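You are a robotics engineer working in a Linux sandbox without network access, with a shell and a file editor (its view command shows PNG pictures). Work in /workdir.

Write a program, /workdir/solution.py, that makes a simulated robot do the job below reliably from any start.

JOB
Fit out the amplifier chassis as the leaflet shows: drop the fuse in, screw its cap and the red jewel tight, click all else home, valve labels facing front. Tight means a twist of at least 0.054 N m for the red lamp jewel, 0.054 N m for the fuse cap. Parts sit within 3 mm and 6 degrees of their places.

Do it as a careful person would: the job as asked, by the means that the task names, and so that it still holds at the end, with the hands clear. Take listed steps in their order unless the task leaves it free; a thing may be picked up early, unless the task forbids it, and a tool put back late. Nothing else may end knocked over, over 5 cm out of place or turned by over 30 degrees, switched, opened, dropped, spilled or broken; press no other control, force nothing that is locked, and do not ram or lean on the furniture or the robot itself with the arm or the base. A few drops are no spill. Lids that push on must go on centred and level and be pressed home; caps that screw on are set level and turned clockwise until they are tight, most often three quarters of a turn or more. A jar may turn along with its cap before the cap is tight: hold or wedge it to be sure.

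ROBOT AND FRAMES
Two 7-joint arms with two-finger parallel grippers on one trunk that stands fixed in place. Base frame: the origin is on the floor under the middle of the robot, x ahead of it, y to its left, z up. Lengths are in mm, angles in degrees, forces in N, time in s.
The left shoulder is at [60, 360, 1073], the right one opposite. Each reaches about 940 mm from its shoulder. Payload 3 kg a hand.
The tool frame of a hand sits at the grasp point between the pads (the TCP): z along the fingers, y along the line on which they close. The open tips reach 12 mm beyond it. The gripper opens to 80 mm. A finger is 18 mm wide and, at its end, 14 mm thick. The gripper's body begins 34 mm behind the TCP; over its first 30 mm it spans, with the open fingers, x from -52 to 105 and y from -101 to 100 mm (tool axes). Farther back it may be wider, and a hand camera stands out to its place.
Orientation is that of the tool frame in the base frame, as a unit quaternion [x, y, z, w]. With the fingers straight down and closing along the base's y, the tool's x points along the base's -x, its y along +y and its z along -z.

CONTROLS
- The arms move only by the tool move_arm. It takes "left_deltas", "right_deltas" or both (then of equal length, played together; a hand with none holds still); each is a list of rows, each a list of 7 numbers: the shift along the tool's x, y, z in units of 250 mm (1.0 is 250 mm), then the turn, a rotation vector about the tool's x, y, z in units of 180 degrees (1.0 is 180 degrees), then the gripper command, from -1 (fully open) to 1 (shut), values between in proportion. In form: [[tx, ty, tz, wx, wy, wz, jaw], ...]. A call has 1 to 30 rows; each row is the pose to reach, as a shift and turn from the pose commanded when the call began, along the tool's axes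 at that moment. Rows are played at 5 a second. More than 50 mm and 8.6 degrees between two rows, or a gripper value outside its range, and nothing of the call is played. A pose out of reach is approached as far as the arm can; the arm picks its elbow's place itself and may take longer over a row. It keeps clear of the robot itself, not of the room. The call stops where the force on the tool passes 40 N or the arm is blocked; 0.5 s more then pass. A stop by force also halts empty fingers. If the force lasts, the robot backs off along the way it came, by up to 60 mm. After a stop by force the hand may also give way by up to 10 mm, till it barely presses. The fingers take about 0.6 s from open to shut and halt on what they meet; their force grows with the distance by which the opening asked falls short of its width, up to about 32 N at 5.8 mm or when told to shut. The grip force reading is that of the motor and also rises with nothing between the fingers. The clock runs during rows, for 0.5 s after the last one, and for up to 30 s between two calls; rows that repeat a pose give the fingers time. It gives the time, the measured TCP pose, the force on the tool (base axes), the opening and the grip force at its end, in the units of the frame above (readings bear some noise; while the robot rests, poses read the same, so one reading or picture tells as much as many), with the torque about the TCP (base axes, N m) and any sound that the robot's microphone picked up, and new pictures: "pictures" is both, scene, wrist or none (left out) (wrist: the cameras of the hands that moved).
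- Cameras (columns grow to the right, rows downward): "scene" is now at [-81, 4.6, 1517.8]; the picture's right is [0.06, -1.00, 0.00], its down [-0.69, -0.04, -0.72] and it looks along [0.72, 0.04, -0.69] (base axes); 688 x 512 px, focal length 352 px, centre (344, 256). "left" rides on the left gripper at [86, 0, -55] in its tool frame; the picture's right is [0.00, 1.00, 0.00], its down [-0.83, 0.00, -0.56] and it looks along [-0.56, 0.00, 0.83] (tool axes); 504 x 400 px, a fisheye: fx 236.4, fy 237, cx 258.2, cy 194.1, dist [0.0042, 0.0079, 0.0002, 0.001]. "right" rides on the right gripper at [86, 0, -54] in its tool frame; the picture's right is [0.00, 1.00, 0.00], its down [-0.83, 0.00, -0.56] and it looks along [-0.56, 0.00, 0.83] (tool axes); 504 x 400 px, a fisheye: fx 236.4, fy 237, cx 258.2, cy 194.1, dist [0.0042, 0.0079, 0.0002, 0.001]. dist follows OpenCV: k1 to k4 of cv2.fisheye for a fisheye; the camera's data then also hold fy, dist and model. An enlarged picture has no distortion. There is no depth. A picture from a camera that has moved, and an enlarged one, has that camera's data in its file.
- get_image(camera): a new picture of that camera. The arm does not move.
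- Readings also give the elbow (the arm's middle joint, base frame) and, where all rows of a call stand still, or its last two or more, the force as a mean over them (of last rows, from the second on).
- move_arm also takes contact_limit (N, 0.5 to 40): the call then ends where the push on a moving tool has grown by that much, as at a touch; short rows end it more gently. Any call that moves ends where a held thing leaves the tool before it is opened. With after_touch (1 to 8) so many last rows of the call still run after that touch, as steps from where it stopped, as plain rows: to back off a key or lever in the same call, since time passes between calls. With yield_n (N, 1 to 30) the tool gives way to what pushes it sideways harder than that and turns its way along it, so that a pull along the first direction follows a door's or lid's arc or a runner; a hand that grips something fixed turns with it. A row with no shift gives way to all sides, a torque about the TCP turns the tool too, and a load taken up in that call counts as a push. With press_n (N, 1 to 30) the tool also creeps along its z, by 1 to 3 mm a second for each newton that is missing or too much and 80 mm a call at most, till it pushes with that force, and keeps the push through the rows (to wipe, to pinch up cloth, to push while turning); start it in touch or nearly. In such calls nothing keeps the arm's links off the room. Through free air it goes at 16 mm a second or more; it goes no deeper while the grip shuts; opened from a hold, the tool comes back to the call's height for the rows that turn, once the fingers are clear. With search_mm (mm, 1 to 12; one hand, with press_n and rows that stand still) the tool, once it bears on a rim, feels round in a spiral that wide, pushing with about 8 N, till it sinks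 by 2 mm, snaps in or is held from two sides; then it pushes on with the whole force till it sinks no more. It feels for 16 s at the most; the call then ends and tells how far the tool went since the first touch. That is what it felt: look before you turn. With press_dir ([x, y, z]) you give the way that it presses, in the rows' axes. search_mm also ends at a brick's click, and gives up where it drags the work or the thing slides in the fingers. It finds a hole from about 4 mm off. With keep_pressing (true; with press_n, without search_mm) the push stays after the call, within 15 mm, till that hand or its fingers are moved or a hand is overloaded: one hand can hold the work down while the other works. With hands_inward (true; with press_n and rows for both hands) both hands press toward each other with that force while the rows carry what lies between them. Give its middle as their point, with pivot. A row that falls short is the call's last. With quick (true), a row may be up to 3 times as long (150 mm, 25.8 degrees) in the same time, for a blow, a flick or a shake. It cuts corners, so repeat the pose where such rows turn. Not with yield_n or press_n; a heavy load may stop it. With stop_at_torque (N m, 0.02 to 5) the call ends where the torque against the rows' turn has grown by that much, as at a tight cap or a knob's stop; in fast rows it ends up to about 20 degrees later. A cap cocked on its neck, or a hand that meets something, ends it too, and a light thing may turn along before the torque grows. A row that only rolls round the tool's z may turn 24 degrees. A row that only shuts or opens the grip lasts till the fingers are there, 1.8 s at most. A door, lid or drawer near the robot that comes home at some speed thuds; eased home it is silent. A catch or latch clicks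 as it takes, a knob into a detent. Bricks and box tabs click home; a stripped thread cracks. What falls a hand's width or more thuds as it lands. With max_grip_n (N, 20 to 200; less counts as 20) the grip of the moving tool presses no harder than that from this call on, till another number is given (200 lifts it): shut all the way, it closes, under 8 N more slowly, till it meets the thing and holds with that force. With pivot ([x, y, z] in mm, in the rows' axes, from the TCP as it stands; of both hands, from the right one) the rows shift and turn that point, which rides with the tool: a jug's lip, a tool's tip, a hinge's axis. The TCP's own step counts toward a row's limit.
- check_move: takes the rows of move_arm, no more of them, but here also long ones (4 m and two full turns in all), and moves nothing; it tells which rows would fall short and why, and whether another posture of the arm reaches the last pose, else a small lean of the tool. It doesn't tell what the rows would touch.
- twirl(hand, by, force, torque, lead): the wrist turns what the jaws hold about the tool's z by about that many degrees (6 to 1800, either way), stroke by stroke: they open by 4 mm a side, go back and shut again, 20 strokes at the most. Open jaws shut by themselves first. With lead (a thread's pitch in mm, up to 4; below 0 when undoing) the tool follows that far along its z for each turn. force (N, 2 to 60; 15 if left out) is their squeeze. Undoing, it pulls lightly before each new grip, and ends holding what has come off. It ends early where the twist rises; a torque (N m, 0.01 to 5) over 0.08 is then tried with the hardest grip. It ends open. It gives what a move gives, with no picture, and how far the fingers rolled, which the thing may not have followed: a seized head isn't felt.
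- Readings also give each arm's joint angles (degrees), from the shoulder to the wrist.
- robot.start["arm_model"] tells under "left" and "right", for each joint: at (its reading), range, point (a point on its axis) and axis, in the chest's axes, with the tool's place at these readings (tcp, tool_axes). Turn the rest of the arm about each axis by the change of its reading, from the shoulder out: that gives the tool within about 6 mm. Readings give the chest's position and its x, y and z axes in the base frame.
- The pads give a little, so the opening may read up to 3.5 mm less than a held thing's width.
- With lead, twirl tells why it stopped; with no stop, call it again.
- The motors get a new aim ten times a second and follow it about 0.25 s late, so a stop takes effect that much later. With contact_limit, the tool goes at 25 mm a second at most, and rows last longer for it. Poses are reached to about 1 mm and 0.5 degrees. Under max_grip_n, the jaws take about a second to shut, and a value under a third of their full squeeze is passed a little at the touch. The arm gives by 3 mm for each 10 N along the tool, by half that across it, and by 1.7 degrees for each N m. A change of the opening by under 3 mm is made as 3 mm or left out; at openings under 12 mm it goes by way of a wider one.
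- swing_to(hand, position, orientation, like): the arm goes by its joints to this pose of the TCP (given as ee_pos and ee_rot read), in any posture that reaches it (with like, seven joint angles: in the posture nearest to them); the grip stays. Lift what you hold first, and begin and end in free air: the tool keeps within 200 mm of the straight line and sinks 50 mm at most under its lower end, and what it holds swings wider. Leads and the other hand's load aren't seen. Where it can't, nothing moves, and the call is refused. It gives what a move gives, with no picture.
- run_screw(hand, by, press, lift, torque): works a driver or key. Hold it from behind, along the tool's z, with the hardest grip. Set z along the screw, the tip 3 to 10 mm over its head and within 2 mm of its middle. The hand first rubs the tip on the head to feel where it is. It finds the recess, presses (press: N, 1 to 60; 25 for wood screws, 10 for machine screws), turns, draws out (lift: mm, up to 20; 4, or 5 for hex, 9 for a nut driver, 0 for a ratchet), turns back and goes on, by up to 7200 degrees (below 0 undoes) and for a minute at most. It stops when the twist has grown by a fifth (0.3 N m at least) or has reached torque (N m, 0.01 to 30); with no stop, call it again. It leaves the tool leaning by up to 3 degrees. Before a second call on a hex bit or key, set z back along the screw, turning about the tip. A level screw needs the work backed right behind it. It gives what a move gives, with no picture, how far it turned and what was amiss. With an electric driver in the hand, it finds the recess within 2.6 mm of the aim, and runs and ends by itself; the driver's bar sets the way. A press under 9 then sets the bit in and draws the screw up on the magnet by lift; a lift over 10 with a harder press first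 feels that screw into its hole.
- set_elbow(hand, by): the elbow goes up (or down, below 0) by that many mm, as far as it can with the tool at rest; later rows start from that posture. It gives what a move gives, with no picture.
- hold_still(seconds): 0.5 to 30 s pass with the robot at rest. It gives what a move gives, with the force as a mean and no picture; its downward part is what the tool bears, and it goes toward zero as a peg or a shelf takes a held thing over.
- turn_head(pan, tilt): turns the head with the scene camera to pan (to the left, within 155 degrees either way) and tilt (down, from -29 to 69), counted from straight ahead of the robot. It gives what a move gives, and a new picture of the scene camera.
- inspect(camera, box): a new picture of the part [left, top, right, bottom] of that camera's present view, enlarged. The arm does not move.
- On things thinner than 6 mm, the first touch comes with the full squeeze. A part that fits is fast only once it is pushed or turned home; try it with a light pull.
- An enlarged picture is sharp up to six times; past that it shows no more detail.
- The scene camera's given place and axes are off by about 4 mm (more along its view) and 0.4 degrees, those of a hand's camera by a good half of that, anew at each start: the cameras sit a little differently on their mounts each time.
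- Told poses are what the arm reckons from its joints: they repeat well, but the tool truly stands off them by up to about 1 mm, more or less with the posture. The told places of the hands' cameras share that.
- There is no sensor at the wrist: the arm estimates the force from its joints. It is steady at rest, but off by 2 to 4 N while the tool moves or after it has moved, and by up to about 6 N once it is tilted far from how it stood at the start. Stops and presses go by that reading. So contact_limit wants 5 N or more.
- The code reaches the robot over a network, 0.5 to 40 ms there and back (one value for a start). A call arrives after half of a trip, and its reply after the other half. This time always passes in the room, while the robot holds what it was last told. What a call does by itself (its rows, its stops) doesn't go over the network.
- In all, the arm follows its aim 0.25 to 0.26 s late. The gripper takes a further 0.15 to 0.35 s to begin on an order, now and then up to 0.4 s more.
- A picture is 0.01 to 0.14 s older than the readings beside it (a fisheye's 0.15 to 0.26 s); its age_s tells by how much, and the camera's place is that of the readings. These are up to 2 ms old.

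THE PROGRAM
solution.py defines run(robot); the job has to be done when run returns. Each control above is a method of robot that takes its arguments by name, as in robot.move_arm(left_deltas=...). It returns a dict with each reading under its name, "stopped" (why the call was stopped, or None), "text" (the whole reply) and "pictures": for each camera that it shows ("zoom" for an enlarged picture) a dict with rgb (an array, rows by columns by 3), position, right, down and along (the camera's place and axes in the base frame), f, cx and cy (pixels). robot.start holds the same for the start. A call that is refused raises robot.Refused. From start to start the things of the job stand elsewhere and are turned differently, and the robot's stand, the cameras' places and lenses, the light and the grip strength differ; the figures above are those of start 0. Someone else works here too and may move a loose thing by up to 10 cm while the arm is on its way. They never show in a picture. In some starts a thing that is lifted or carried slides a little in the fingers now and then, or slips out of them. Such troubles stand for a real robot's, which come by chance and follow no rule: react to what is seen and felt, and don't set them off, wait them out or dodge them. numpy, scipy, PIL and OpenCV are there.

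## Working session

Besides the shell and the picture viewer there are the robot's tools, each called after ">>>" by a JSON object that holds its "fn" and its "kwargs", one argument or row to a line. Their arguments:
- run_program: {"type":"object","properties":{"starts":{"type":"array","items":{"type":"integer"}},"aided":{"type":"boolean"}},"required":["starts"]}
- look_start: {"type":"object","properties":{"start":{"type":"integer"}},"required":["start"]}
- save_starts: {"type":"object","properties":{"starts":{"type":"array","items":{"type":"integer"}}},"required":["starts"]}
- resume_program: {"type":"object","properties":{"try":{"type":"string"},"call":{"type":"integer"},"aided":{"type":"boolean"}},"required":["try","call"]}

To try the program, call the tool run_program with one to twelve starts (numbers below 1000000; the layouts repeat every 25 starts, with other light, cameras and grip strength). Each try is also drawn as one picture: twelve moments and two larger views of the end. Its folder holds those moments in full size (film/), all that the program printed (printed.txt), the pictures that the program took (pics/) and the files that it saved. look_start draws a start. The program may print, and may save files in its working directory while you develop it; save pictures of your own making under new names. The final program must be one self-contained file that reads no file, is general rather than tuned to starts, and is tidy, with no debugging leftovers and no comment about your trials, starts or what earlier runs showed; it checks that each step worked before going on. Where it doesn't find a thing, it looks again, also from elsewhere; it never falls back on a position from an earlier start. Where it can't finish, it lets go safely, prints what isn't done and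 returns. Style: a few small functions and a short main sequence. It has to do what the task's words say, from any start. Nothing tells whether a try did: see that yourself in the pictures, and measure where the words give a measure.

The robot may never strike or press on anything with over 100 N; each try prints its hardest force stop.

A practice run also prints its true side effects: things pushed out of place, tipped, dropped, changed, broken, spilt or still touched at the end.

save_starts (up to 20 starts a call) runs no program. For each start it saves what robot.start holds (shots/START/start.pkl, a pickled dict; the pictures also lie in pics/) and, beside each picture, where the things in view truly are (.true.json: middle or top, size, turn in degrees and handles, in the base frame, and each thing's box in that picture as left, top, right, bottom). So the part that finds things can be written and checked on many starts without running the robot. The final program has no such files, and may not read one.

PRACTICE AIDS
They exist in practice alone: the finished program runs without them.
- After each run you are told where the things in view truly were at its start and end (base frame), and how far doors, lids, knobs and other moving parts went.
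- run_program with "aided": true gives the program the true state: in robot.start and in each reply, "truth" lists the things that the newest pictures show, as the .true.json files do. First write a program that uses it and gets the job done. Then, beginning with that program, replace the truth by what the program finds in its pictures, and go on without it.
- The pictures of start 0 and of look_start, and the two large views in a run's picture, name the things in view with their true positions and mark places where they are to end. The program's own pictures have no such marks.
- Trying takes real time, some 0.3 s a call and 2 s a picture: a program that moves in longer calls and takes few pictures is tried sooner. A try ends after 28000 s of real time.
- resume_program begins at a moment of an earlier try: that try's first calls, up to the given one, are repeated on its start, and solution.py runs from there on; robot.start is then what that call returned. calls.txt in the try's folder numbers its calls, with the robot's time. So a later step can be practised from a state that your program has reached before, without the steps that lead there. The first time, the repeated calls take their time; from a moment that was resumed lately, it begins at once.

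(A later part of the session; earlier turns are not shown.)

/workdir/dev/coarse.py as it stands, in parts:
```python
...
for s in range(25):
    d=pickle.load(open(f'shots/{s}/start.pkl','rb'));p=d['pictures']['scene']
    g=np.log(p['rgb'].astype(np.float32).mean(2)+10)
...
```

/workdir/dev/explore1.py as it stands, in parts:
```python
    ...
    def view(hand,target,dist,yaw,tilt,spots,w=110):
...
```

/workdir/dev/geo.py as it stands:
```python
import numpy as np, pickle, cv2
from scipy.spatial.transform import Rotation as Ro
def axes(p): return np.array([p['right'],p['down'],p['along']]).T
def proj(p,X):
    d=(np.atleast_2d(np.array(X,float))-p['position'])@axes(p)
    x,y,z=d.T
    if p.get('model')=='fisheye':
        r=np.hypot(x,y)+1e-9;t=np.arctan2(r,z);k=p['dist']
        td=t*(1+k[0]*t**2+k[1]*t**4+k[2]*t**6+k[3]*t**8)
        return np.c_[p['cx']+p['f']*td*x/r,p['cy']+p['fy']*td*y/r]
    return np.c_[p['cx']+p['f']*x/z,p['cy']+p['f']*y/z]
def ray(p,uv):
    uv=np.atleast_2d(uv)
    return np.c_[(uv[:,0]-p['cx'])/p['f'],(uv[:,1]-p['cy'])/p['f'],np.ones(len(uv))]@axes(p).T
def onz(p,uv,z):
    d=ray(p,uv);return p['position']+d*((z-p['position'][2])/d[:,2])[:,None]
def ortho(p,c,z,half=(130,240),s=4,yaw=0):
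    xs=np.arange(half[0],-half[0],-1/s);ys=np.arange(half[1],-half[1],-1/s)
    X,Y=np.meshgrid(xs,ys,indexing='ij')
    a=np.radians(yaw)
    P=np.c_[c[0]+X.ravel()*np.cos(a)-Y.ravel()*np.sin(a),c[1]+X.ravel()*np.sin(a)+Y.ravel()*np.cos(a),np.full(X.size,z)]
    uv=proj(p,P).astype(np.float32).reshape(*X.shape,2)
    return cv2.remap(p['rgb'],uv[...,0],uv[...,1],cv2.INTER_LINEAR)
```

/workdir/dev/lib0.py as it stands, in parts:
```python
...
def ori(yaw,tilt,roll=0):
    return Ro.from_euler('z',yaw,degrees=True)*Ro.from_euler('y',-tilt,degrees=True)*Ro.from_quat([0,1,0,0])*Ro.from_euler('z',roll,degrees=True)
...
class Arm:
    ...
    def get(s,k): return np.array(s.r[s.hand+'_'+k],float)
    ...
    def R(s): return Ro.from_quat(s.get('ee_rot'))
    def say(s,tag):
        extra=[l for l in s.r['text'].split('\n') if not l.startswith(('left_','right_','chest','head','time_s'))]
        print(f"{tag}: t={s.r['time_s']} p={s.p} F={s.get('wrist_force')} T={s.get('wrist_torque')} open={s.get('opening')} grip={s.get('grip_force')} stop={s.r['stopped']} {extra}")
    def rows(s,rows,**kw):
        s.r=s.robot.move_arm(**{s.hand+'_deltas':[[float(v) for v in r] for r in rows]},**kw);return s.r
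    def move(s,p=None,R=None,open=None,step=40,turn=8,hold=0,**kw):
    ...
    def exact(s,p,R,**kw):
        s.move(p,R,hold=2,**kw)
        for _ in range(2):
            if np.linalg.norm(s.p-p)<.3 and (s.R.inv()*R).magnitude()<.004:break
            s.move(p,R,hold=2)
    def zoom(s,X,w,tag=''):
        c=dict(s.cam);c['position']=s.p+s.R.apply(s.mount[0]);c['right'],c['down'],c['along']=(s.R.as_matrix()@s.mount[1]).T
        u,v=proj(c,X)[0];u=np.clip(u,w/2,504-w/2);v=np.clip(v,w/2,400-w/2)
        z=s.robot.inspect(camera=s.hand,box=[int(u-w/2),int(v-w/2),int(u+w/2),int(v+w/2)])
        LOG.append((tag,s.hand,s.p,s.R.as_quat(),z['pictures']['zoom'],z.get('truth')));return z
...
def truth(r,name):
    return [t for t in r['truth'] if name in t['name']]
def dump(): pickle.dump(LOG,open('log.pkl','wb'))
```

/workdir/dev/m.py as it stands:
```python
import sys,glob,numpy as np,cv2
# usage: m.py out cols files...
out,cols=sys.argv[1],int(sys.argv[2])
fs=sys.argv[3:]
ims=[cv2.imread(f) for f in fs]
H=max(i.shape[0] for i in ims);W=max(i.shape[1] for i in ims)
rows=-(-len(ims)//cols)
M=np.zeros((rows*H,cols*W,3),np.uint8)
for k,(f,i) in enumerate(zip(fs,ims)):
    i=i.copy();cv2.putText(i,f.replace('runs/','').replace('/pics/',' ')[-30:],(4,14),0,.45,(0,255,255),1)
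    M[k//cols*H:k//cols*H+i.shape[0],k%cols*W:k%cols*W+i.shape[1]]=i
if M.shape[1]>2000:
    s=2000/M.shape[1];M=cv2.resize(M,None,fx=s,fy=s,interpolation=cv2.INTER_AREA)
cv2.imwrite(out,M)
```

>>> {"fn": "run_program", "kwargs": {
  "starts": [7],
  "aided": true
}}

```text
start 7: the program ran to its end; ended at 38 s after 30 calls; force stops 0; side effects: none; picture: runs/008_start7/film.png
truly, at the start (base frame, mm): small valve middle [638.0, 635.0, 776.0], turned -86.0 degrees; small valve middle [643.0, 573.0, 776.0], turned -86.0 degrees; small valve middle [648.0, 511.0, 776.0], turned -86.0 degrees; black based valve middle [723.0, 641.0, 802.0], turned -86.0 degrees; black based valve middle [728.0, 579.0, 802.0], turned -86.0 degrees; rectifier valve middle [732.0, 517.0, 808.0], turned -86.0 degrees; screening can middle [702.0, -61.0, 776.0], turned -90.0 degrees; screening can middle [701.0, -125.0, 776.0], turned -90.0 degrees; screening can middle [701.0, -189.0, 776.0], turned -90.0 degrees; blue smoothing capacitor middle [769.0, -85.0, 777.0], turned -90.0 degrees; blue smoothing capacitor middle [768.0, -165.0, 777.0], turned -90.0 degrees; amplifier knob middle [609.0, -56.0, 754.0], turned -90.0 degrees; amplifier knob middle [654.0, -103.0, 754.0], turned -90.0 degrees; red lamp jewel middle [605.0, -128.0, 758.0], turned -90.0 degrees; fuse cap middle [653.0, -155.0, 758.0], turned -90.0 degrees; chassis parts tray middle [693.0, -125.0, 749.0], turned -90.0 degrees
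truly, at the end (base frame, mm): small valve middle [638.0, 635.0, 776.0], turned -86.0 degrees; small valve middle [643.0, 573.0, 776.0], turned -86.0 degrees; small valve middle [648.0, 511.0, 776.0], turned -86.0 degrees; black based valve middle [723.0, 641.0, 802.0], turned -86.0 degrees; black based valve middle [728.0, 579.0, 802.0], turned -86.0 degrees; rectifier valve middle [732.0, 517.0, 808.0], turned -86.0 degrees; screening can middle [702.0, -61.0, 776.0], turned -90.0 degrees; screening can middle [701.0, -125.0, 776.0], turned -90.0 degrees; screening can middle [701.0, -189.0, 776.0], turned -90.0 degrees; blue smoothing capacitor middle [769.0, -85.0, 777.0], turned -90.0 degrees; blue smoothing capacitor middle [768.0, -165.0, 777.0], turned -90.0 degrees; amplifier knob middle [609.0, -56.0, 754.0], turned -90.0 degrees; amplifier knob middle [654.0, -103.0, 754.0], turned -90.0 degrees; red lamp jewel middle [605.0, -128.0, 758.0], turned -90.0 degrees; fuse cap middle [653.0, -155.0, 758.0], turned -90.0 degrees; hand microphone middle [433.0, 670.0, 774.0], turned 94.0 degrees
[('amplifier knob', [609.0, -56.0, 754.0], [27.0, 27.0, 17.0], -90.0), ('amplifier knob', [654.0, -103.0, 754.0], [27.0, 27.0, 17.0], -90.0)]
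over: t=17.9 p=[807.8 180.  876. ] F=[-0.9 -0.4  1.1] T=[ 0.11 -0.11  0.12] open=60.0 grip=0.0 stop=None ["left joints allow a turn about the tool's z of: [230.0, -120.0]"]
down: t=21.5 p=[808.  179.7 811.9] F=[-0.4 -0.5  1. ] T=[0.1  0.1  0.02] open=60.0 grip=0.0 stop=None ["left joints allow a turn about the tool's z of: [230.0, -120.0]"]
shut: t=23.2 p=[808.1 180.5 811.8] F=[-1.4  1.4  1.3] T=[ 0.31  0.08 -0.09] open=41.1 grip=37.0 stop=None ["left joints allow a turn about the tool's z of: [230.0, -120.0]"]
pull: t=24.5 p=[807.9 180.5 811.9] F=[13.8 -0.9  1.1] T=[ 0.21  0.01 -0.22] open=41.1 grip=37.0 stop=None ["left joints allow a turn about the tool's z of: [230.0, -120.0]"]
pull: t=25.9 p=[805.5 180.9 812.6] F=[18.2 -0.8  1.5] T=[ 0.16 -0.03 -0.34] open=41.1 grip=37.6 stop=None ["left joints allow a turn about the tool's z of: [230.0, -120.0]"]
pull: t=27.2 p=[801.1 181.9 813.1] F=[15.7  0.7  2.1] T=[ 0.22 -0.04 -0.28] open=40.8 grip=37.5 stop=None ["left joints allow a turn about the tool's z of: [230.0, -120.0]"]
pull: t=28.5 p=[797.3 182.6 813.5] F=[16.2  1.7  2.4] T=[ 0.24 -0.04 -0.19] open=40.5 grip=37.0 stop=None ["left joints allow a turn about the tool's z of: [230.0, -130.0]"]
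pull: t=30.1 p=[780.1 178.9 808.3] F=[-3.9  0.8  0.5] T=[-0.25  0.1  -0.07] open=0.0 grip=23.0 stop=stopped in row 4 (left hand): the held thing left the tool; the commanded pose is now the measured one ["left joints allow a turn about the tool's z of: [230.0, -130.0]", 'stopped in row 4 (left hand): the held thing left the tool; the commanded pose is now the measured one']
pull: t=31.5 p=[776.6 179.7 807.4] F=[-0.2  0.8 -1.4] T=[-0.05  0.03 -0.03] open=0.0 grip=23.4 stop=None ["left joints allow a turn about the tool's z of: [230.0, -130.0]"]
[('amplifier knob', [609.0, -56.0, 754.0], [27.0, 27.0, 17.0], -90.0), ('amplifier knob', [654.0, -103.0, 754.0], [27.0, 27.0, 17.0], -90.0)]
```

```bash
cd /workdir; python3 - <<'E'
import pickle
L=pickle.load(open('runs/008_start7/log.pkl','rb'))
for l in L: print(l[1],[(t['name'],t['centre']) for t in (l[5] or []) if 'chassis' in t['name']])
E
python3 dev/m.py dev/a.png 3 $(ls runs/008_start7/pics/*.png | grep -v 000_)
```

```text
scene [('amplifier chassis', [820.0, 220.0, 803.0])]
scene [('amplifier chassis', [820.0, 220.0, 803.0])]
left [('amplifier chassis', [820.0, 220.0, 803.0])]
left [('amplifier chassis', [820.0, 220.0, 803.0])]
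```

View /workdir/dev/a.png

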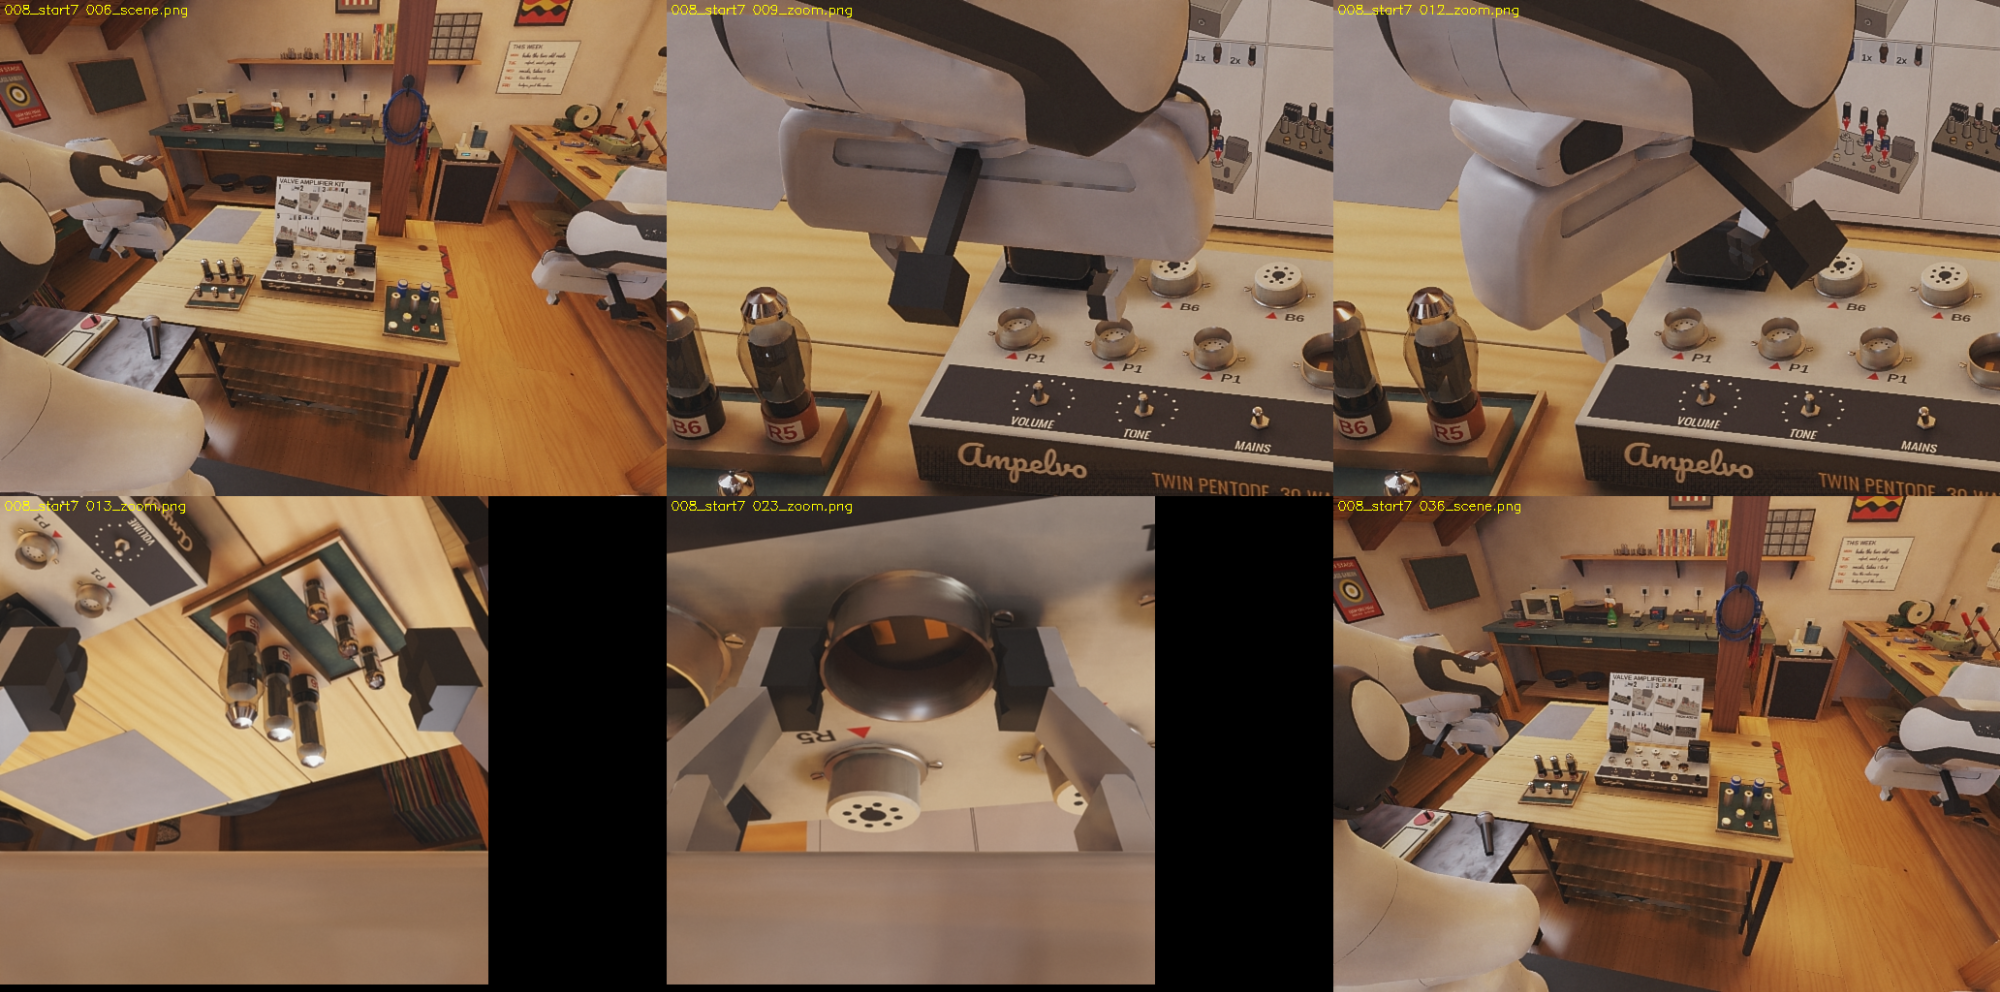

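```bash
cd /workdir; python3 - <<'E'
import cv2,numpy as np
a=cv2.imread('runs/008_start7/pics/006_scene.png',0).astype(np.float32);b=cv2.imread('runs/008_start7/pics/036_scene.png',0).astype(np.float32)
print(cv2.phaseCorrelate(a[245:310,265:395],b[245:310,265:395]),cv2.phaseCorrelate(a[100:165,265:395],b[100:165,265:395]))
E
cat > dev/e2.py <<'E'
def run(robot):
    L=Arm(robot,'left');Rr=Arm(robot,'right')
    c=np.array([820,220,796.])
    X=c+[-12,-40,0]
    L.move(X+[0,0,180],ori(-10,0),open=0)
    L.exact(X+[0,0,60],ori(-10,0),open=0);L.say('over')
    L.exact(X+[0,0,18],ori(-10,0));L.say('down')
    for k in range(14):
        L.rows([[.006,0,0,0,0,0,1],[.012,0,0,0,0,0,1],[.012,0,0,0,0,0,1],[.012,0,0,0,0,0,1]]);L.say('pull')
        if abs(L.get('wrist_force')[0])>33 or L.r['stopped']:break
    z=L.zoom(L.p,200);print(truth(z,'chassis'))
    L.move(L.p+[3,0,0]);L.move(L.p+[0,0,100])
    z=L.zoom(L.p+[0,0,-100],200);print(truth(z,'chassis'))
    dump()
E
cat dev/lib0.py dev/e2.py > solution.py
```

```text
((0.817863034446404, -0.19573662050873963), 0.94045600420163) ((0.44851616054788224, -0.04145917062574256), 0.9932564798205968)
```

>>> {"fn": "run_program", "kwargs": {
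  "starts": [7],
  "aided": true
}}

```text
start 7: the program ran to its end; ended at 31 s after 26 calls; force stops 1, the hardest at 40 N; side effects: kit chassis is still touched; picture: runs/009_start7/film.png
truly, at the start (base frame, mm): small valve middle [638.0, 635.0, 776.0], turned -86.0 degrees; small valve middle [643.0, 573.0, 776.0], turned -86.0 degrees; small valve middle [648.0, 511.0, 776.0], turned -86.0 degrees; black based valve middle [723.0, 641.0, 802.0], turned -86.0 degrees; black based valve middle [728.0, 579.0, 802.0], turned -86.0 degrees; rectifier valve middle [732.0, 517.0, 808.0], turned -86.0 degrees; screening can middle [702.0, -61.0, 776.0], turned -90.0 degrees; screening can middle [701.0, -125.0, 776.0], turned -90.0 degrees; screening can middle [701.0, -189.0, 776.0], turned -90.0 degrees; blue smoothing capacitor middle [769.0, -85.0, 777.0], turned -90.0 degrees; blue smoothing capacitor middle [768.0, -165.0, 777.0], turned -90.0 degrees; amplifier knob middle [609.0, -56.0, 754.0], turned -90.0 degrees; amplifier knob middle [654.0, -103.0, 754.0], turned -90.0 degrees; red lamp jewel middle [605.0, -128.0, 758.0], turned -90.0 degrees; fuse cap middle [653.0, -155.0, 758.0], turned -90.0 degrees; chassis parts tray middle [693.0, -125.0, 749.0], turned -90.0 degrees
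truly, at the end (base frame, mm): small valve middle [638.0, 635.0, 776.0], turned -86.0 degrees; small valve middle [643.0, 573.0, 776.0], turned -86.0 degrees; small valve middle [648.0, 511.0, 776.0], turned -86.0 degrees; black based valve middle [723.0, 641.0, 802.0], turned -86.0 degrees; black based valve middle [728.0, 579.0, 802.0], turned -86.0 degrees; rectifier valve middle [732.0, 517.0, 808.0], turned -86.0 degrees; screening can middle [702.0, -61.0, 776.0], turned -90.0 degrees; screening can middle [701.0, -125.0, 776.0], turned -90.0 degrees; screening can middle [701.0, -189.0, 776.0], turned -90.0 degrees; blue smoothing capacitor middle [769.0, -85.0, 777.0], turned -90.0 degrees; blue smoothing capacitor middle [768.0, -165.0, 777.0], turned -90.0 degrees; amplifier knob middle [609.0, -56.0, 754.0], turned -90.0 degrees; amplifier knob middle [654.0, -103.0, 754.0], turned -90.0 degrees; red lamp jewel middle [605.0, -128.0, 758.0], turned -90.0 degrees; fuse cap middle [653.0, -155.0, 758.0], turned -90.0 degrees; amplifier chassis middle [791.0, 225.0, 803.0], turned -94.0 degrees
-2.7] T=[-0.1   0.04 -0.03] open=0.0 grip=26.6 stop=None ["left joints allow a turn about the tool's z of: [230.0, -130.0]"]
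pull: t=14.4 p=[803.9 181.3 814.1] F=[19.5 -2.4 -5.5] T=[-0.16 -0.06 -0.07] open=0.0 grip=26.6 stop=None ["left joints allow a turn about the tool's z of: [230.0, -130.0]"]
pull: t=15.7 p=[802.3 181.6 814.4] F=[23.5 -4.1 -6.6] T=[-0.14 -0.15 -0.05] open=0.0 grip=26.5 stop=None ["left joints allow a turn about the tool's z of: [230.0, -130.0]"]
pull: t=17.1 p=[799.2 182.  814.5] F=[22.3 -5.  -8.1] T=[-0.01 -0.17 -0.06] open=0.0 grip=26.4 stop=None ["left joints allow a turn about the tool's z of: [230.0, -130.0]"]
pull: t=18.4 p=[796.5 182.4 814.3] F=[22.9 -5.8 -7.1] T=[-0.06 -0.04 -0.09] open=0.0 grip=26.7 stop=None ["left joints allow a turn about the tool's z of: [230.0, -130.0]"]
pull: t=19.7 p=[793.1 182.9 814.5] F=[21.9 -5.4 -5.6] T=[-0.11  0.09 -0.16] open=0.0 grip=26.4 stop=None ["left joints allow a turn about the tool's z of: [230.0, -130.0]"]
pull: t=21.0 p=[790.7 183.4 815. ] F=[21.7 -4.4 -5.6] T=[-0.18 -0.11 -0.2 ] open=0.0 grip=26.2 stop=None ["left joints allow a turn about the tool's z of: [230.0, -130.0]"]
pull: t=22.4 p=[787.4 184.  815.2] F=[22.1 -4.7 -4. ] T=[-0.12 -0.14 -0.23] open=0.0 grip=26.5 stop=None ["left joints allow a turn about the tool's z of: [230.0, -130.0]"]
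pull: t=23.7 p=[784.  184.5 815.3] F=[22.6 -4.3 -0.1] T=[-0.12 -0.06 -0.21] open=0.0 grip=26.1 stop=None ["left joints allow a turn about the tool's z of: [230.0, -130.0]"]
pull: t=25.0 p=[781.9 184.8 815. ] F=[23.4 -5.4 -0.1] T=[ 0.09 -0.09 -0.17] open=0.0 grip=26.4 stop=None ["left joints allow a turn about the tool's z of: [230.0, -130.0]"]
pull: t=26.3 p=[779.6 185.4 815.2] F=[24.3 -4.4 -0.4] T=[ 0.05 -0.13 -0.17] open=0.0 grip=26.9 stop=None ["left joints allow a turn about the tool's z of: [230.0, -130.0]"]
pull: t=27.6 p=[776.2 185.9 815.3] F=[24. -4.  0.] T=[-0.12 -0.17 -0.19] open=0.0 grip=26.5 stop=None ["left joints allow a turn about the tool's z of: [240.0, -130.0]"]
pull: t=29.0 p=[773.1 186.4 815.5] F=[24.4 -5.1  0.2] T=[-0.04 -0.07 -0.21] open=0.0 grip=26.4 stop=None ["left joints allow a turn about the tool's z of: [240.0, -130.0]"]
[{'name': 'amplifier chassis', 'centre': [792.0, 224.0, 803.0], 'size': [420.0, 210.0, 127.0], 'yaw': -94.0, 'tilt': 0, 'foot_top_z': [740.0, 867.0]}]
[{'name': 'amplifier chassis', 'centre': [791.0, 225.0, 803.0], 'size': [420.0, 210.0, 127.0], 'yaw': -94.0, 'tilt': 0, 'foot_top_z': [740.0, 867.0]}]
```

```bash
cd /workdir; head -5 runs/009_start7/printed.txt | cut -c1-150; tail -8 runs/009_start7/calls.txt; cat > dev/o.py <<'E'
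import sys;sys.path.insert(0,'dev')
from geo import *
ch={0:(872,225),1:(816,225),5:(932,160),13:(824,170),14:(876,175),16:(932,150),18:(860,270),24:(924,235),6:(816,215)}
ims=[]
for s,c in ch.items():
    d=pickle.load(open(f'shots/{s}/start.pkl','rb'));p=d['pictures']['scene']
    o=ortho(p,[c[0]-50,c[1]],740,(350,550),.6).copy()
    for x in range(-350,-200,50):
        r=int((300-x)*.6);o[r,::6]=(0,255,255);cv2.putText(o,str(x),(0,r),0,.35,(255,255,0),1)
    cv2.putText(o,str(s),(10,20),0,.7,(255,255,0),2);ims.append(o)
cv2.imwrite('dev/a.png',np.vstack([np.hstack(ims[i:i+3]) for i in (0,3,6)])[...,::-1])
E
python3 dev/o.py
```

```text
over: t=6.8 p=[808.7 179.8 855.3] F=[-0.8 -0.9 -0.2] T=[ 0.15 -0.05 -0.03] open=0.0 grip=27.0 stop=None ["left joints allow a turn about the tool's z 
down: t=10.4 p=[808.1 180.8 814.1] F=[-0.1 -0.8 -0.9] T=[ 0.04 -0.07  0.05] open=0.0 grip=27.0 stop=None ["left joints allow a turn about the tool's z
pull: t=11.8 p=[805.1 181.3 814.1] F=[ 0.8  0.1 -0.6] T=[-0.05  0.08 -0.01] open=0.0 grip=26.3 stop=None ["left joints allow a turn about the tool's z
pull: t=13.1 p=[803.9 181.3 814. ] F=[ 7.   0.2 -2.7] T=[-0.1   0.04 -0.03] open=0.0 grip=26.6 stop=None ["left joints allow a turn about the tool's z
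pull: t=14.4 p=[803.9 181.3 814.1] F=[19.5 -2.4 -5.5] T=[-0.16 -0.06 -0.07] open=0.0 grip=26.6 stop=None ["left joints allow a turn about the tool's z
19 25.0 s move_arm
20 26.3 s move_arm
21 27.6 s move_arm
22 29.0 s move_arm
23 29.0 s inspect
24 29.7 s move_arm
25 30.6 s move_arm
26 30.6 s inspect
```

View /workdir/dev/a.png

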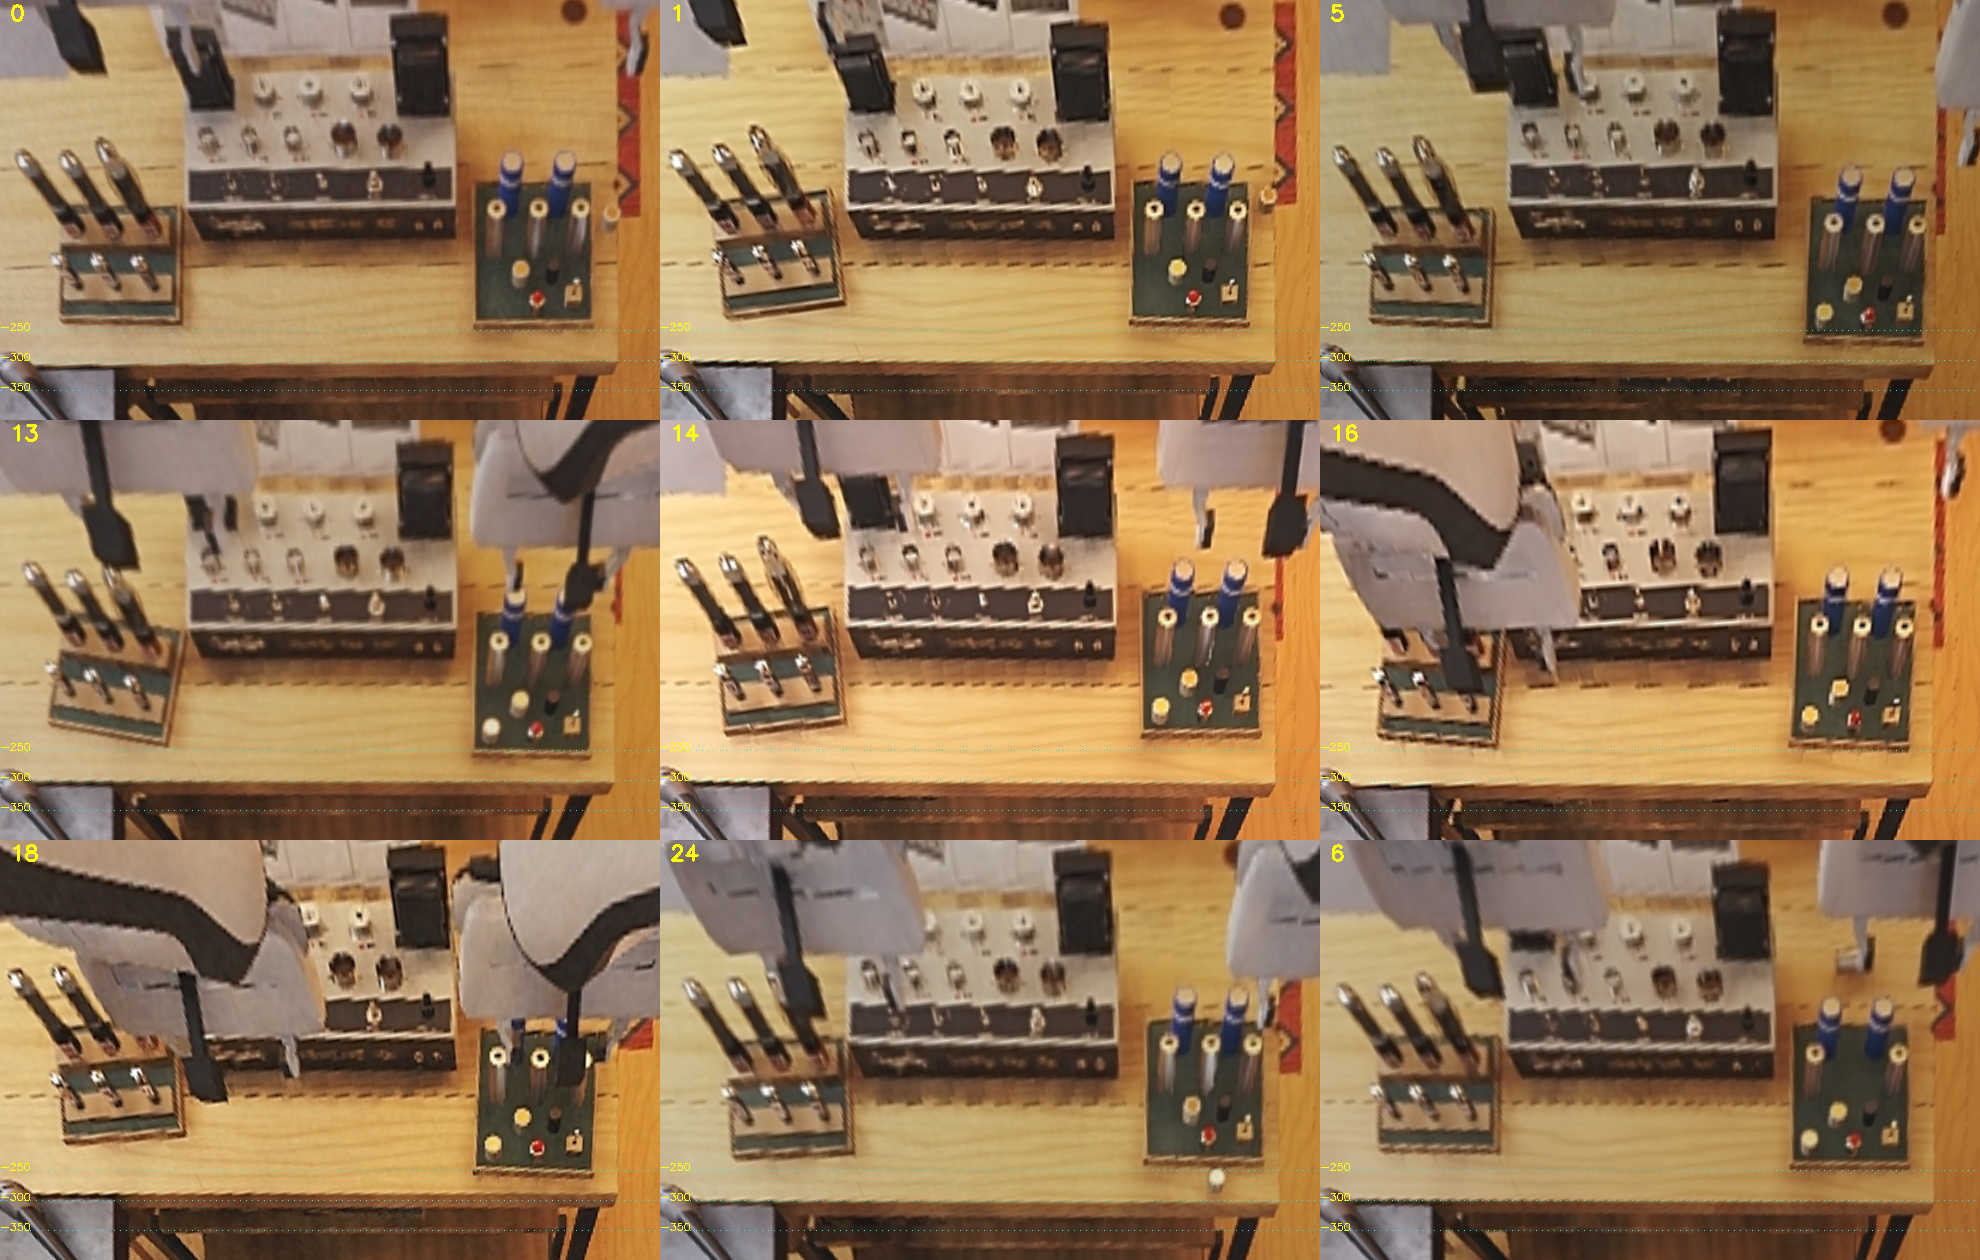

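```bash
cd /workdir; cat > dev/core.py <<'E'
import cv2
import numpy as np
from scipy.optimize import least_squares
from scipy.spatial.transform import Rotation

UP = np.array([0.0, 0.0, 1.0])
BENCH = 740.0
PLATE = BENCH + 56
SHOULDER = {'left': np.array([60.0, 360, 1073]), 'right': np.array([60.0, -360, 1073])}

TRIANGLES = np.array([(-32.65, 165.45), (-32.65, 101.45), (-32.65, 37.4), (35.4, 80.75), (35.4, 9.8), (35.4, -65.1)])
DOTS = np.array([(-69.9 + 18.15 * np.cos(a), y + 18.15 * np.sin(a))
                 for y in (133, 67) for a in np.radians(np.linspace(-131.25, 131.25, 11))])
MARKS = np.c_[np.r_[TRIANGLES, DOTS], np.zeros(28)]


class Trouble(Exception):
    pass


def spin(degrees):
    return Rotation.from_euler('z', degrees, degrees=True)


def heading(v):
    return np.degrees(np.arctan2(v[1], v[0]))


def attitude(yaw, lean=0, roll=0):
    return Rotation.from_euler('ZYZ', [yaw, 180 - lean, roll], degrees=True)


class Pose:
    def __init__(self, p, R):
        self.p, self.R = np.array(p, float), R

    def at(self, *points):
        return self.p + self.R.apply(points if len(points) == 3 else points[0])

    def __mul__(self, other):
        return Pose(self.at(other.p), self.R * other.R)

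    def __add__(self, shift):
        return Pose(self.p + shift, self.R)

    def inv(self):
        return Pose(-self.R.inv().apply(self.p), self.R.inv())


def nudge(x):
    return Pose(x[:3], Rotation.from_rotvec(x[3:6], degrees=True))


class View:
    def __init__(self, picture, fix=None):
        self.rgb = picture['rgb'].astype(np.float32)
        self.f, self.centre = picture['f'], np.array([picture['cx'], picture['cy']])
        self.dist = picture.get('dist')
        axes = np.array([picture[k] for k in ('right', 'down', 'along')]).T
        self.told = Pose(picture['position'], Rotation.from_matrix(axes))
        self.pose = self.told * fix if fix else self.told

    def pixels(self, points, pose=None):
        pose = pose or self.pose
        d = (np.asarray(points) - pose.p) @ pose.R.as_matrix()
        if self.dist is None:
            return self.centre + self.f * d[..., :2] / np.maximum(d[..., 2:], 1e-3)
        r = np.linalg.norm(d[..., :2], axis=-1, keepdims=True) + 1e-9
        return self.centre + self.f * np.arctan2(r, d[..., 2:]) * d[..., :2] / r

    def plan(self, centre, half, scale):
        steps = np.arange(-half, half, 1 / scale)
        corners = np.array([(-1, -1, 0), (1, -1, 0), (1, 1, 0), (-1, 1, 0)]) * 10.0
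        warp = cv2.getPerspectiveTransform(np.float32((corners[:, :2] + half) * scale),
                                           np.float32(self.pixels(centre + corners)))
        return cv2.warpPerspective(self.rgb, warp, (len(steps),) * 2, flags=cv2.INTER_LINEAR | cv2.WARP_INVERSE_MAP,
                                   borderMode=cv2.BORDER_REPLICATE)


def spots(value, reach, least, areas, scale):
    size = int(reach * scale) | 1
    rise = cv2.morphologyEx(cv2.GaussianBlur(value, (0, 0), 0.3 * scale), cv2.MORPH_TOPHAT, np.ones((size, size)))
    peak = cv2.dilate(rise, np.ones((size, size)))
    mask = (rise > peak / 2) & (peak > least)
    _, _, stats, centres = cv2.connectedComponentsWithStats(mask.astype(np.uint8))
    w, h, area = (stats[:, 2:] / [scale, scale, scale ** 2]).T
    return centres[(area > areas[0]) & (area < areas[1]) & (np.maximum(w / h, h / w) < 1.5)] / scale


def find_marks(view, guess, half=330, scale=3):
    plan = view.plan(guess.p, half, scale)
    red, green = plan[..., 0], plan[..., 1]
    origin = guess.p[:2] - half
    seen = [origin + spots((red - green) / (red + green + 20), 12, 0.15, (17, 42), scale),
            origin + spots(np.log(plan.mean(2) + 10), 5, 0.35, (1.5, 9), scale)]
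    seen = [s @ [1, 1j] for s in seen]
    model = MARKS[:, :2] @ [1, 1j]

    def match(shift, turn, within):
        pairs = []
        for k, m in enumerate(shift + turn * model):
            near = seen[k >= len(TRIANGLES)]
            if len(near) and abs(near - m).min() < within:
                pairs.append((k, near[abs(near - m).argmin()]))
        return pairs

    facing = np.exp(1j * np.radians(heading(guess.R.apply([1, 0, 0]))))
    tries = [(complex(*guess.p[:2]), facing)]
    for a in seen[0]:
        for b in seen[0]:
            for i in range(len(TRIANGLES)):
                for j in range(i):
                    turn = (a - b) / (model[i] - model[j])
                    if abs(abs(turn) - 1) < 0.04 and abs(np.angle(turn / facing)) < 0.7:
                        turn /= abs(turn)
                        tries.append(((a + b - turn * (model[i] + model[j])) / 2, turn))
    pairs = max((match(*t, 2.5) for t in tries), key=lambda pairs: sum(4 if k < 6 else 1 for k, _ in pairs))
    for within in (2.0, 1.2, None):
        if sum(4 if k < 6 else 1 for k, _ in pairs) < 12:
            return None
        index, points = map(np.array, zip(*pairs))
        turn = np.exp(1j * np.angle(np.vdot(model[index] - model[index].mean(), points - points.mean())))
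        shift = points.mean() - turn * model[index].mean()
        if within:
            pairs = match(shift, turn, within)
    pose = Pose([shift.real, shift.imag, PLATE], spin(np.angle(turn, deg=True)))
    return pose, MARKS[index], view.pixels(np.c_[points.real, points.imag, np.full(len(points), PLATE)])
E
cat > dev/t1.py <<'E'
import sys,pickle,time;sys.path.insert(0,'dev')
from core import *
import json,glob
L=pickle.load(open('runs/006_start7/log.pkl','rb'))
g=Pose([850,180,PLATE],spin(0))
for h,r,p in L:
    if p.get('model'):continue
    t=time.time();o=find_marks(View(p),g)
    print(o and (o[0].p.round(1),round(heading(o[0].R.apply([1,0,0])),2),len(o[1])),round(time.time()-t,2))
for f in sorted(glob.glob('runs/004*/pics/007_zoom.png')+glob.glob('runs/004*/pics/011_zoom.png')):
    p=json.load(open(f[:-3]+'json'));p['rgb']=cv2.imread(f)[...,::-1]
    o=find_marks(View(p),g);print(f,o and (o[0].p.round(1),round(heading(o[0].R.apply([1,0,0])),2),len(o[1])))
E
python3 dev/t1.py
```

```text
(array([820. , 218.6, 796. ]), np.float64(-0.15), 26) 0.3
(array([820. , 218.7, 796. ]), np.float64(-0.16), 15) 0.19
None 0.19
(array([818.3, 220.2, 796. ]), np.float64(-0.12), 24) 0.2
(array([818.3, 220.3, 796. ]), np.float64(-0.12), 14) 0.2
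None 0.19
(array([822.2, 218.8, 796. ]), np.float64(-0.14), 26) 0.2
(array([822.2, 218.9, 796. ]), np.float64(-0.12), 24) 0.21
None 0.2
(array([819.4, 217.9, 796. ]), np.float64(-0.25), 24) 0.19
(array([819.3, 218.1, 796. ]), np.float64(-0.28), 14) 0.2
None 0.2
(array([817.4, 218.6, 796. ]), np.float64(-0.4), 20) 0.21
(array([817.6, 219.2, 796. ]), np.float64(-0.27), 14) 0.21
None 0.22
None 0.21
None 0.2
None 0.21
runs/004_start0/pics/007_zoom.png (array([866.2, 222.7, 796. ]), np.float64(0.51), 26)
runs/004_start0/pics/011_zoom.png (array([869. , 220.7, 796. ]), np.float64(-0.03), 27)
runs/004_start12/pics/007_zoom.png (array([821.8, 221.7, 796. ]), np.float64(-0.58), 21)
runs/004_start12/pics/011_zoom.png (array([816.3, 222.1, 796. ]), np.float64(0.28), 27)
runs/004_start6/pics/007_zoom.png (array([812.1, 215.2, 796. ]), np.float64(-0.35), 21)
runs/004_start6/pics/011_zoom.png (array([821.3, 215.6, 796. ]), np.float64(-0.16), 27)
```

```bash
cd /workdir; cat > dev/hand.py <<'E'


class Hand:
    def __init__(self, robot, side):
        self.robot, self.side = robot, side
        self.reply = robot.get_image(camera=side)
        self.lens = View(self.reply['pictures'][side])
        self.reply = robot.hold_still(seconds=0.5)
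        self.mount = self.pose.inv() * self.lens.told
        self.fix = nudge(np.zeros(6))
        self.opening = 80.0

    def read(self, name):
        return np.array(self.reply[f'{self.side}_{name}'], float)

    @property
    def pose(self):
        return Pose(self.read('ee_pos'), Rotation.from_quat(self.read('ee_rot')))

    def play(self, steps, **options):
        rows = [[*(s.p / 250), *(s.R.as_rotvec() / np.pi), 1 - self.opening / 40] for s in steps]
        self.reply = self.robot.move_arm(**{f'{self.side}_deltas': np.array(rows).tolist()}, **options)
        return self.reply['stopped']

    def move(self, goal, pace=40, rest=0, **options):
        for _ in range(8):
            way = self.pose.inv() * goal
            turn = way.R.as_rotvec()
            count = int(max(np.linalg.norm(way.p) / pace, np.degrees(way.R.magnitude()) / 8)) + 1
            shares = [k / count for k in range(1, min(count, 26) + 1) if np.linalg.norm(way.p) * k / count < 245]
            last = len(shares) == count
            steps = [Pose(way.p * s, Rotation.from_rotvec(turn * s)) for s in shares + [1] * (rest * last)]
            stopped = self.play(steps, **options)
            if stopped or last:
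                return stopped

    def settle(self, goal, **options):
        stopped = self.move(goal, rest=2, **options)
        for _ in range(2):
            miss = self.pose.inv() * goal
            if stopped or (np.linalg.norm(miss.p) < 0.35 and miss.R.magnitude() < 0.004):
                break
            stopped = self.move(goal, rest=2)
        return stopped

    def grip(self, opening):
        self.opening = float(np.clip(opening, 0, 80))
        self.play([nudge(np.zeros(6))] * 3)
        return self.read('opening')

    def look(self, point, width):
        camera = self.pose * self.mount
        half = np.clip(self.lens.f * width / 2 / np.linalg.norm(point - camera.p), 42, 150)
        u, v = np.clip(self.lens.pixels(point, camera), half, np.array(self.lens.rgb.shape[1::-1]) - half)
        reply = self.robot.inspect(camera=self.side, box=[int(c) for c in (u - half, v - half, u + half, v + half)])
        self.truth = reply.get('truth')
        return View(reply['pictures']['zoom'], self.fix)

    def stretch(self, pose):
        z = pose.R.apply(UP)
        arm = pose.p - 207 * z - SHOULDER[self.side]
        return np.hypot(arm @ z, np.linalg.norm(np.cross(arm, z)) - 88)

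    def bearing(self, point):
        return heading(point - SHOULDER[self.side])

    def lean_for(self, point, most=708):
        for lean in range(60):
            if self.stretch(Pose(point, attitude(self.bearing(point), lean))) < most:
                return lean
        return 60


def calibrate(hand, chassis):
    above = chassis.at(-40, 70, 170)
    while hand.lean_for(above, 690):
        above += spin(hand.bearing(above)).apply([-10, 0, 0])
    sights = []
    for roll in (-75, 0, 75):
        hand.move(Pose(above, attitude(hand.bearing(above), 0, roll)), rest=4)
        view = hand.look(chassis.at(-25, 60, 0), 300)
        found = find_marks(view, chassis)
        note('calib', hand.side, roll, found and (found[0].p, len(found[1])))
        if found:
            sights.append((view, *found))

    def placed(x):
        return Pose(chassis.p + [x[6], x[7], 0], chassis.R * spin(x[8]))

    def misfit(x):
        errors = [(view.pixels(placed(x).at(marks), view.told * nudge(x)) - pixels).ravel() / view.f * 1500
                  for view, _, marks, pixels in sights]
        return np.concatenate(errors + [x[:3] / 2, x[3:6] / 0.25])

    fit = least_squares(misfit, np.zeros(9), loss='soft_l1')
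    note('fix', fit.x, 'res', np.median(abs(fit.fun)))
    hand.fix = nudge(fit.x)
    return placed(fit.x)


def yaw_of(pose):
    return heading(pose.R.apply([1, 0, 0]))


def draw_closer(hand, chassis, goal_x):
    y0 = chassis.p[1]
    for _ in range(8):
        left = chassis.p[0] - goal_x
        if left < 5:
            break
        yaw = yaw_of(chassis)
        post, width = ((-75, -85), 12) if yaw > 0.7 else ((-72, 68), 6)
        spot = chassis.at(*post, 17)
        lean = hand.lean_for(spot + 30 * UP, 704)
        spot[2] = PLATE + 3.5 + 12 * np.cos(np.radians(lean)) + 9 * np.sin(np.radians(lean))
        grasp = Pose(spot, attitude(hand.bearing(spot), lean))
        hand.opening = 30
        hand.move(grasp + 30 * UP)
        hand.settle(grasp)
        note('grip', hand.grip(0), lean, hand.read('grip_force'))
        stroke = min(left + 5, (abs(yaw) + 4) / 0.13)
        pull = np.array([-stroke - 6, np.clip(y0 - chassis.p[1], -8, 8), 0])
        note('pull', pull, hand.move(hand.pose + pull, pace=6, rest=1), hand.pose.p - spot, hand.read('wrist_force'), hand.read('opening'))
        hand.move(hand.pose + hand.read('wrist_force') * 0.25)
        hand.grip(30)
        hand.move(hand.pose + 70 * UP, rest=2)
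        view = hand.look(chassis.at(-50, 70, 0), 300)
        found = find_marks(view, chassis)
        if found:
            chassis = found[0]
        note('chassis', chassis.p, yaw_of(chassis), found and len(found[1]))
    return chassis
E
cat > dev/devtail.py <<'E'


import pickle as _pk
_LOG = []
_out = open('notes.txt', 'w')
def _fmt(a):
    if isinstance(a, np.ndarray): return '[' + ' '.join(f'{v:.2f}'.rstrip('0').rstrip('.') for v in a.ravel()) + ']'
    if isinstance(a, (float, np.floating)): return f'{a:.2f}'
    if isinstance(a, Pose): return _fmt(a.p) + _fmt(a.R.as_euler('ZYZ', degrees=True))
    if isinstance(a, (tuple, list)): return '(' + ' '.join(map(_fmt, a)) + ')'
    return str(a)
_calls = [0]
def note(*a):
    _out.write(f'#{_calls[0]} ' + ' '.join(map(_fmt, a)) + '\n'); _out.flush()
class _Spy:
    def __init__(s, robot): s._r = robot; s.start = robot.start; s.Refused = robot.Refused
    def __getattr__(s, name):
        f = getattr(s._r, name)
        def call(**kw):
            r = f(**kw); _calls[0] += 1
            extra = [l for l in r['text'].split('\n') if not l.startswith(('left_', 'right_', 'chest', 'head', 'time_s', 'left joints', 'right joints')) and 'times; it has' not in l]
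            if extra and name != 'check_move': note('   >', name, ' | '.join(extra)[:400])
            rec = {k: v for k, v in r.items() if k not in ('pictures', 'text')}
            rec['pictures'] = {c: {k: v for k, v in p.items() if k != 'rgb'} for c, p in (r.get('pictures') or {}).items()}
            _LOG.append((_calls[0], name, {k: v for k, v in kw.items() if 'deltas' not in k}, rec))
            return r
        return call
_run = run
def run(robot):
    import warnings; warnings.simplefilter('ignore')
    try: _run(_Spy(robot))
    finally: _pk.dump(_LOG, open('log.pkl', 'wb'))
E
cat > dev/e3.py <<'E'

def park(hand):
    hand.opening = 80
    hand.move(Pose([450, 600 if hand.side == 'left' else -400, 1080], attitude(0)))

def run(robot):
    L, R = Hand(robot, 'left'), Hand(robot, 'right')
    park(L); park(R)
    scene = View(robot.turn_head(pan=10, tilt=38)['pictures']['scene'])
    guess = Pose([860, 200, PLATE], spin(0))
    u, v = scene.pixels(guess.p)
    z = robot.inspect(camera='scene', box=[int(u-85), int(v-63), int(u+85), int(v+63)])
    chassis = find_marks(View(z['pictures']['zoom']), guess)[0]
    note('scene', chassis.p, yaw_of(chassis))
    chassis = calibrate(L, chassis)
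    note(chassis.p, yaw_of(chassis))
    chassis = draw_closer(L, chassis, max(735, chassis.p[0] - 190))
    chassis = calibrate(L, chassis)
    note(chassis.p, yaw_of(chassis), [t for t in L.truth if 'fier chassis' in t['name']])
    park(L)
    chassis = calibrate(R, chassis)
    note(chassis.p, yaw_of(chassis))
    park(R)
E
cat dev/core.py dev/hand.py dev/e3.py dev/devtail.py > solution.py
```

```text
(no output)
```

>>> {"fn": "run_program", "kwargs": {
  "starts": [16],
  "aided": true
}}

```text
start 16: the program ran to its end; ended at 150 s after 117 calls; force stops 0; side effects: none; picture: runs/010_start16/film.png
truly, at the start (base frame, mm): small valve middle [741.0, 571.0, 776.0], turned -95.0 degrees; small valve middle [736.0, 509.0, 776.0], turned -95.0 degrees; small valve middle [731.0, 447.0, 776.0], turned -95.0 degrees; black based valve middle [826.0, 564.0, 802.0], turned -95.0 degrees; black based valve middle [821.0, 502.0, 802.0], turned -95.0 degrees; rectifier valve middle [816.0, 440.0, 808.0], turned -95.0 degrees; screening can middle [802.0, -109.0, 776.0], turned -92.0 degrees; screening can middle [800.0, -173.0, 776.0], turned -92.0 degrees; screening can middle [797.0, -237.0, 776.0], turned -92.0 degrees; blue smoothing capacitor middle [868.0, -136.0, 777.0], turned -92.0 degrees; blue smoothing capacitor middle [865.0, -216.0, 777.0], turned -92.0 degrees; amplifier knob middle [710.0, -101.0, 754.0], turned -92.0 degrees; amplifier knob middle [753.0, -149.0, 754.0], turned -92.0 degrees; red lamp jewel middle [704.0, -173.0, 758.0], turned -92.0 degrees; fuse cap middle [751.0, -201.0, 758.0], turned -92.0 degrees; chassis parts tray middle [792.0, -173.0, 749.0], turned -92.0 degrees
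truly, at the end (base frame, mm): small valve middle [741.0, 571.0, 776.0], turned -95.0 degrees; small valve middle [736.0, 509.0, 776.0], turned -95.0 degrees; small valve middle [731.0, 447.0, 776.0], turned -95.0 degrees; black based valve middle [826.0, 564.0, 802.0], turned -95.0 degrees; black based valve middle [821.0, 502.0, 802.0], turned -95.0 degrees; rectifier valve middle [816.0, 440.0, 808.0], turned -95.0 degrees; screening can middle [802.0, -109.0, 776.0], turned -92.0 degrees; screening can middle [800.0, -173.0, 776.0], turned -92.0 degrees; screening can middle [797.0, -237.0, 776.0], turned -92.0 degrees; blue smoothing capacitor middle [868.0, -136.0, 777.0], turned -92.0 degrees; blue smoothing capacitor middle [865.0, -216.0, 777.0], turned -92.0 degrees; amplifier knob middle [710.0, -101.0, 754.0], turned -92.0 degrees; amplifier knob middle [753.0, -149.0, 754.0], turned -92.0 degrees; red lamp jewel middle [704.0, -173.0, 758.0], turned -92.0 degrees; fuse cap middle [751.0, -201.0, 758.0], turned -92.0 degrees; hand microphone middle [534.0, 619.0, 774.0], turned 94.0 degrees
```

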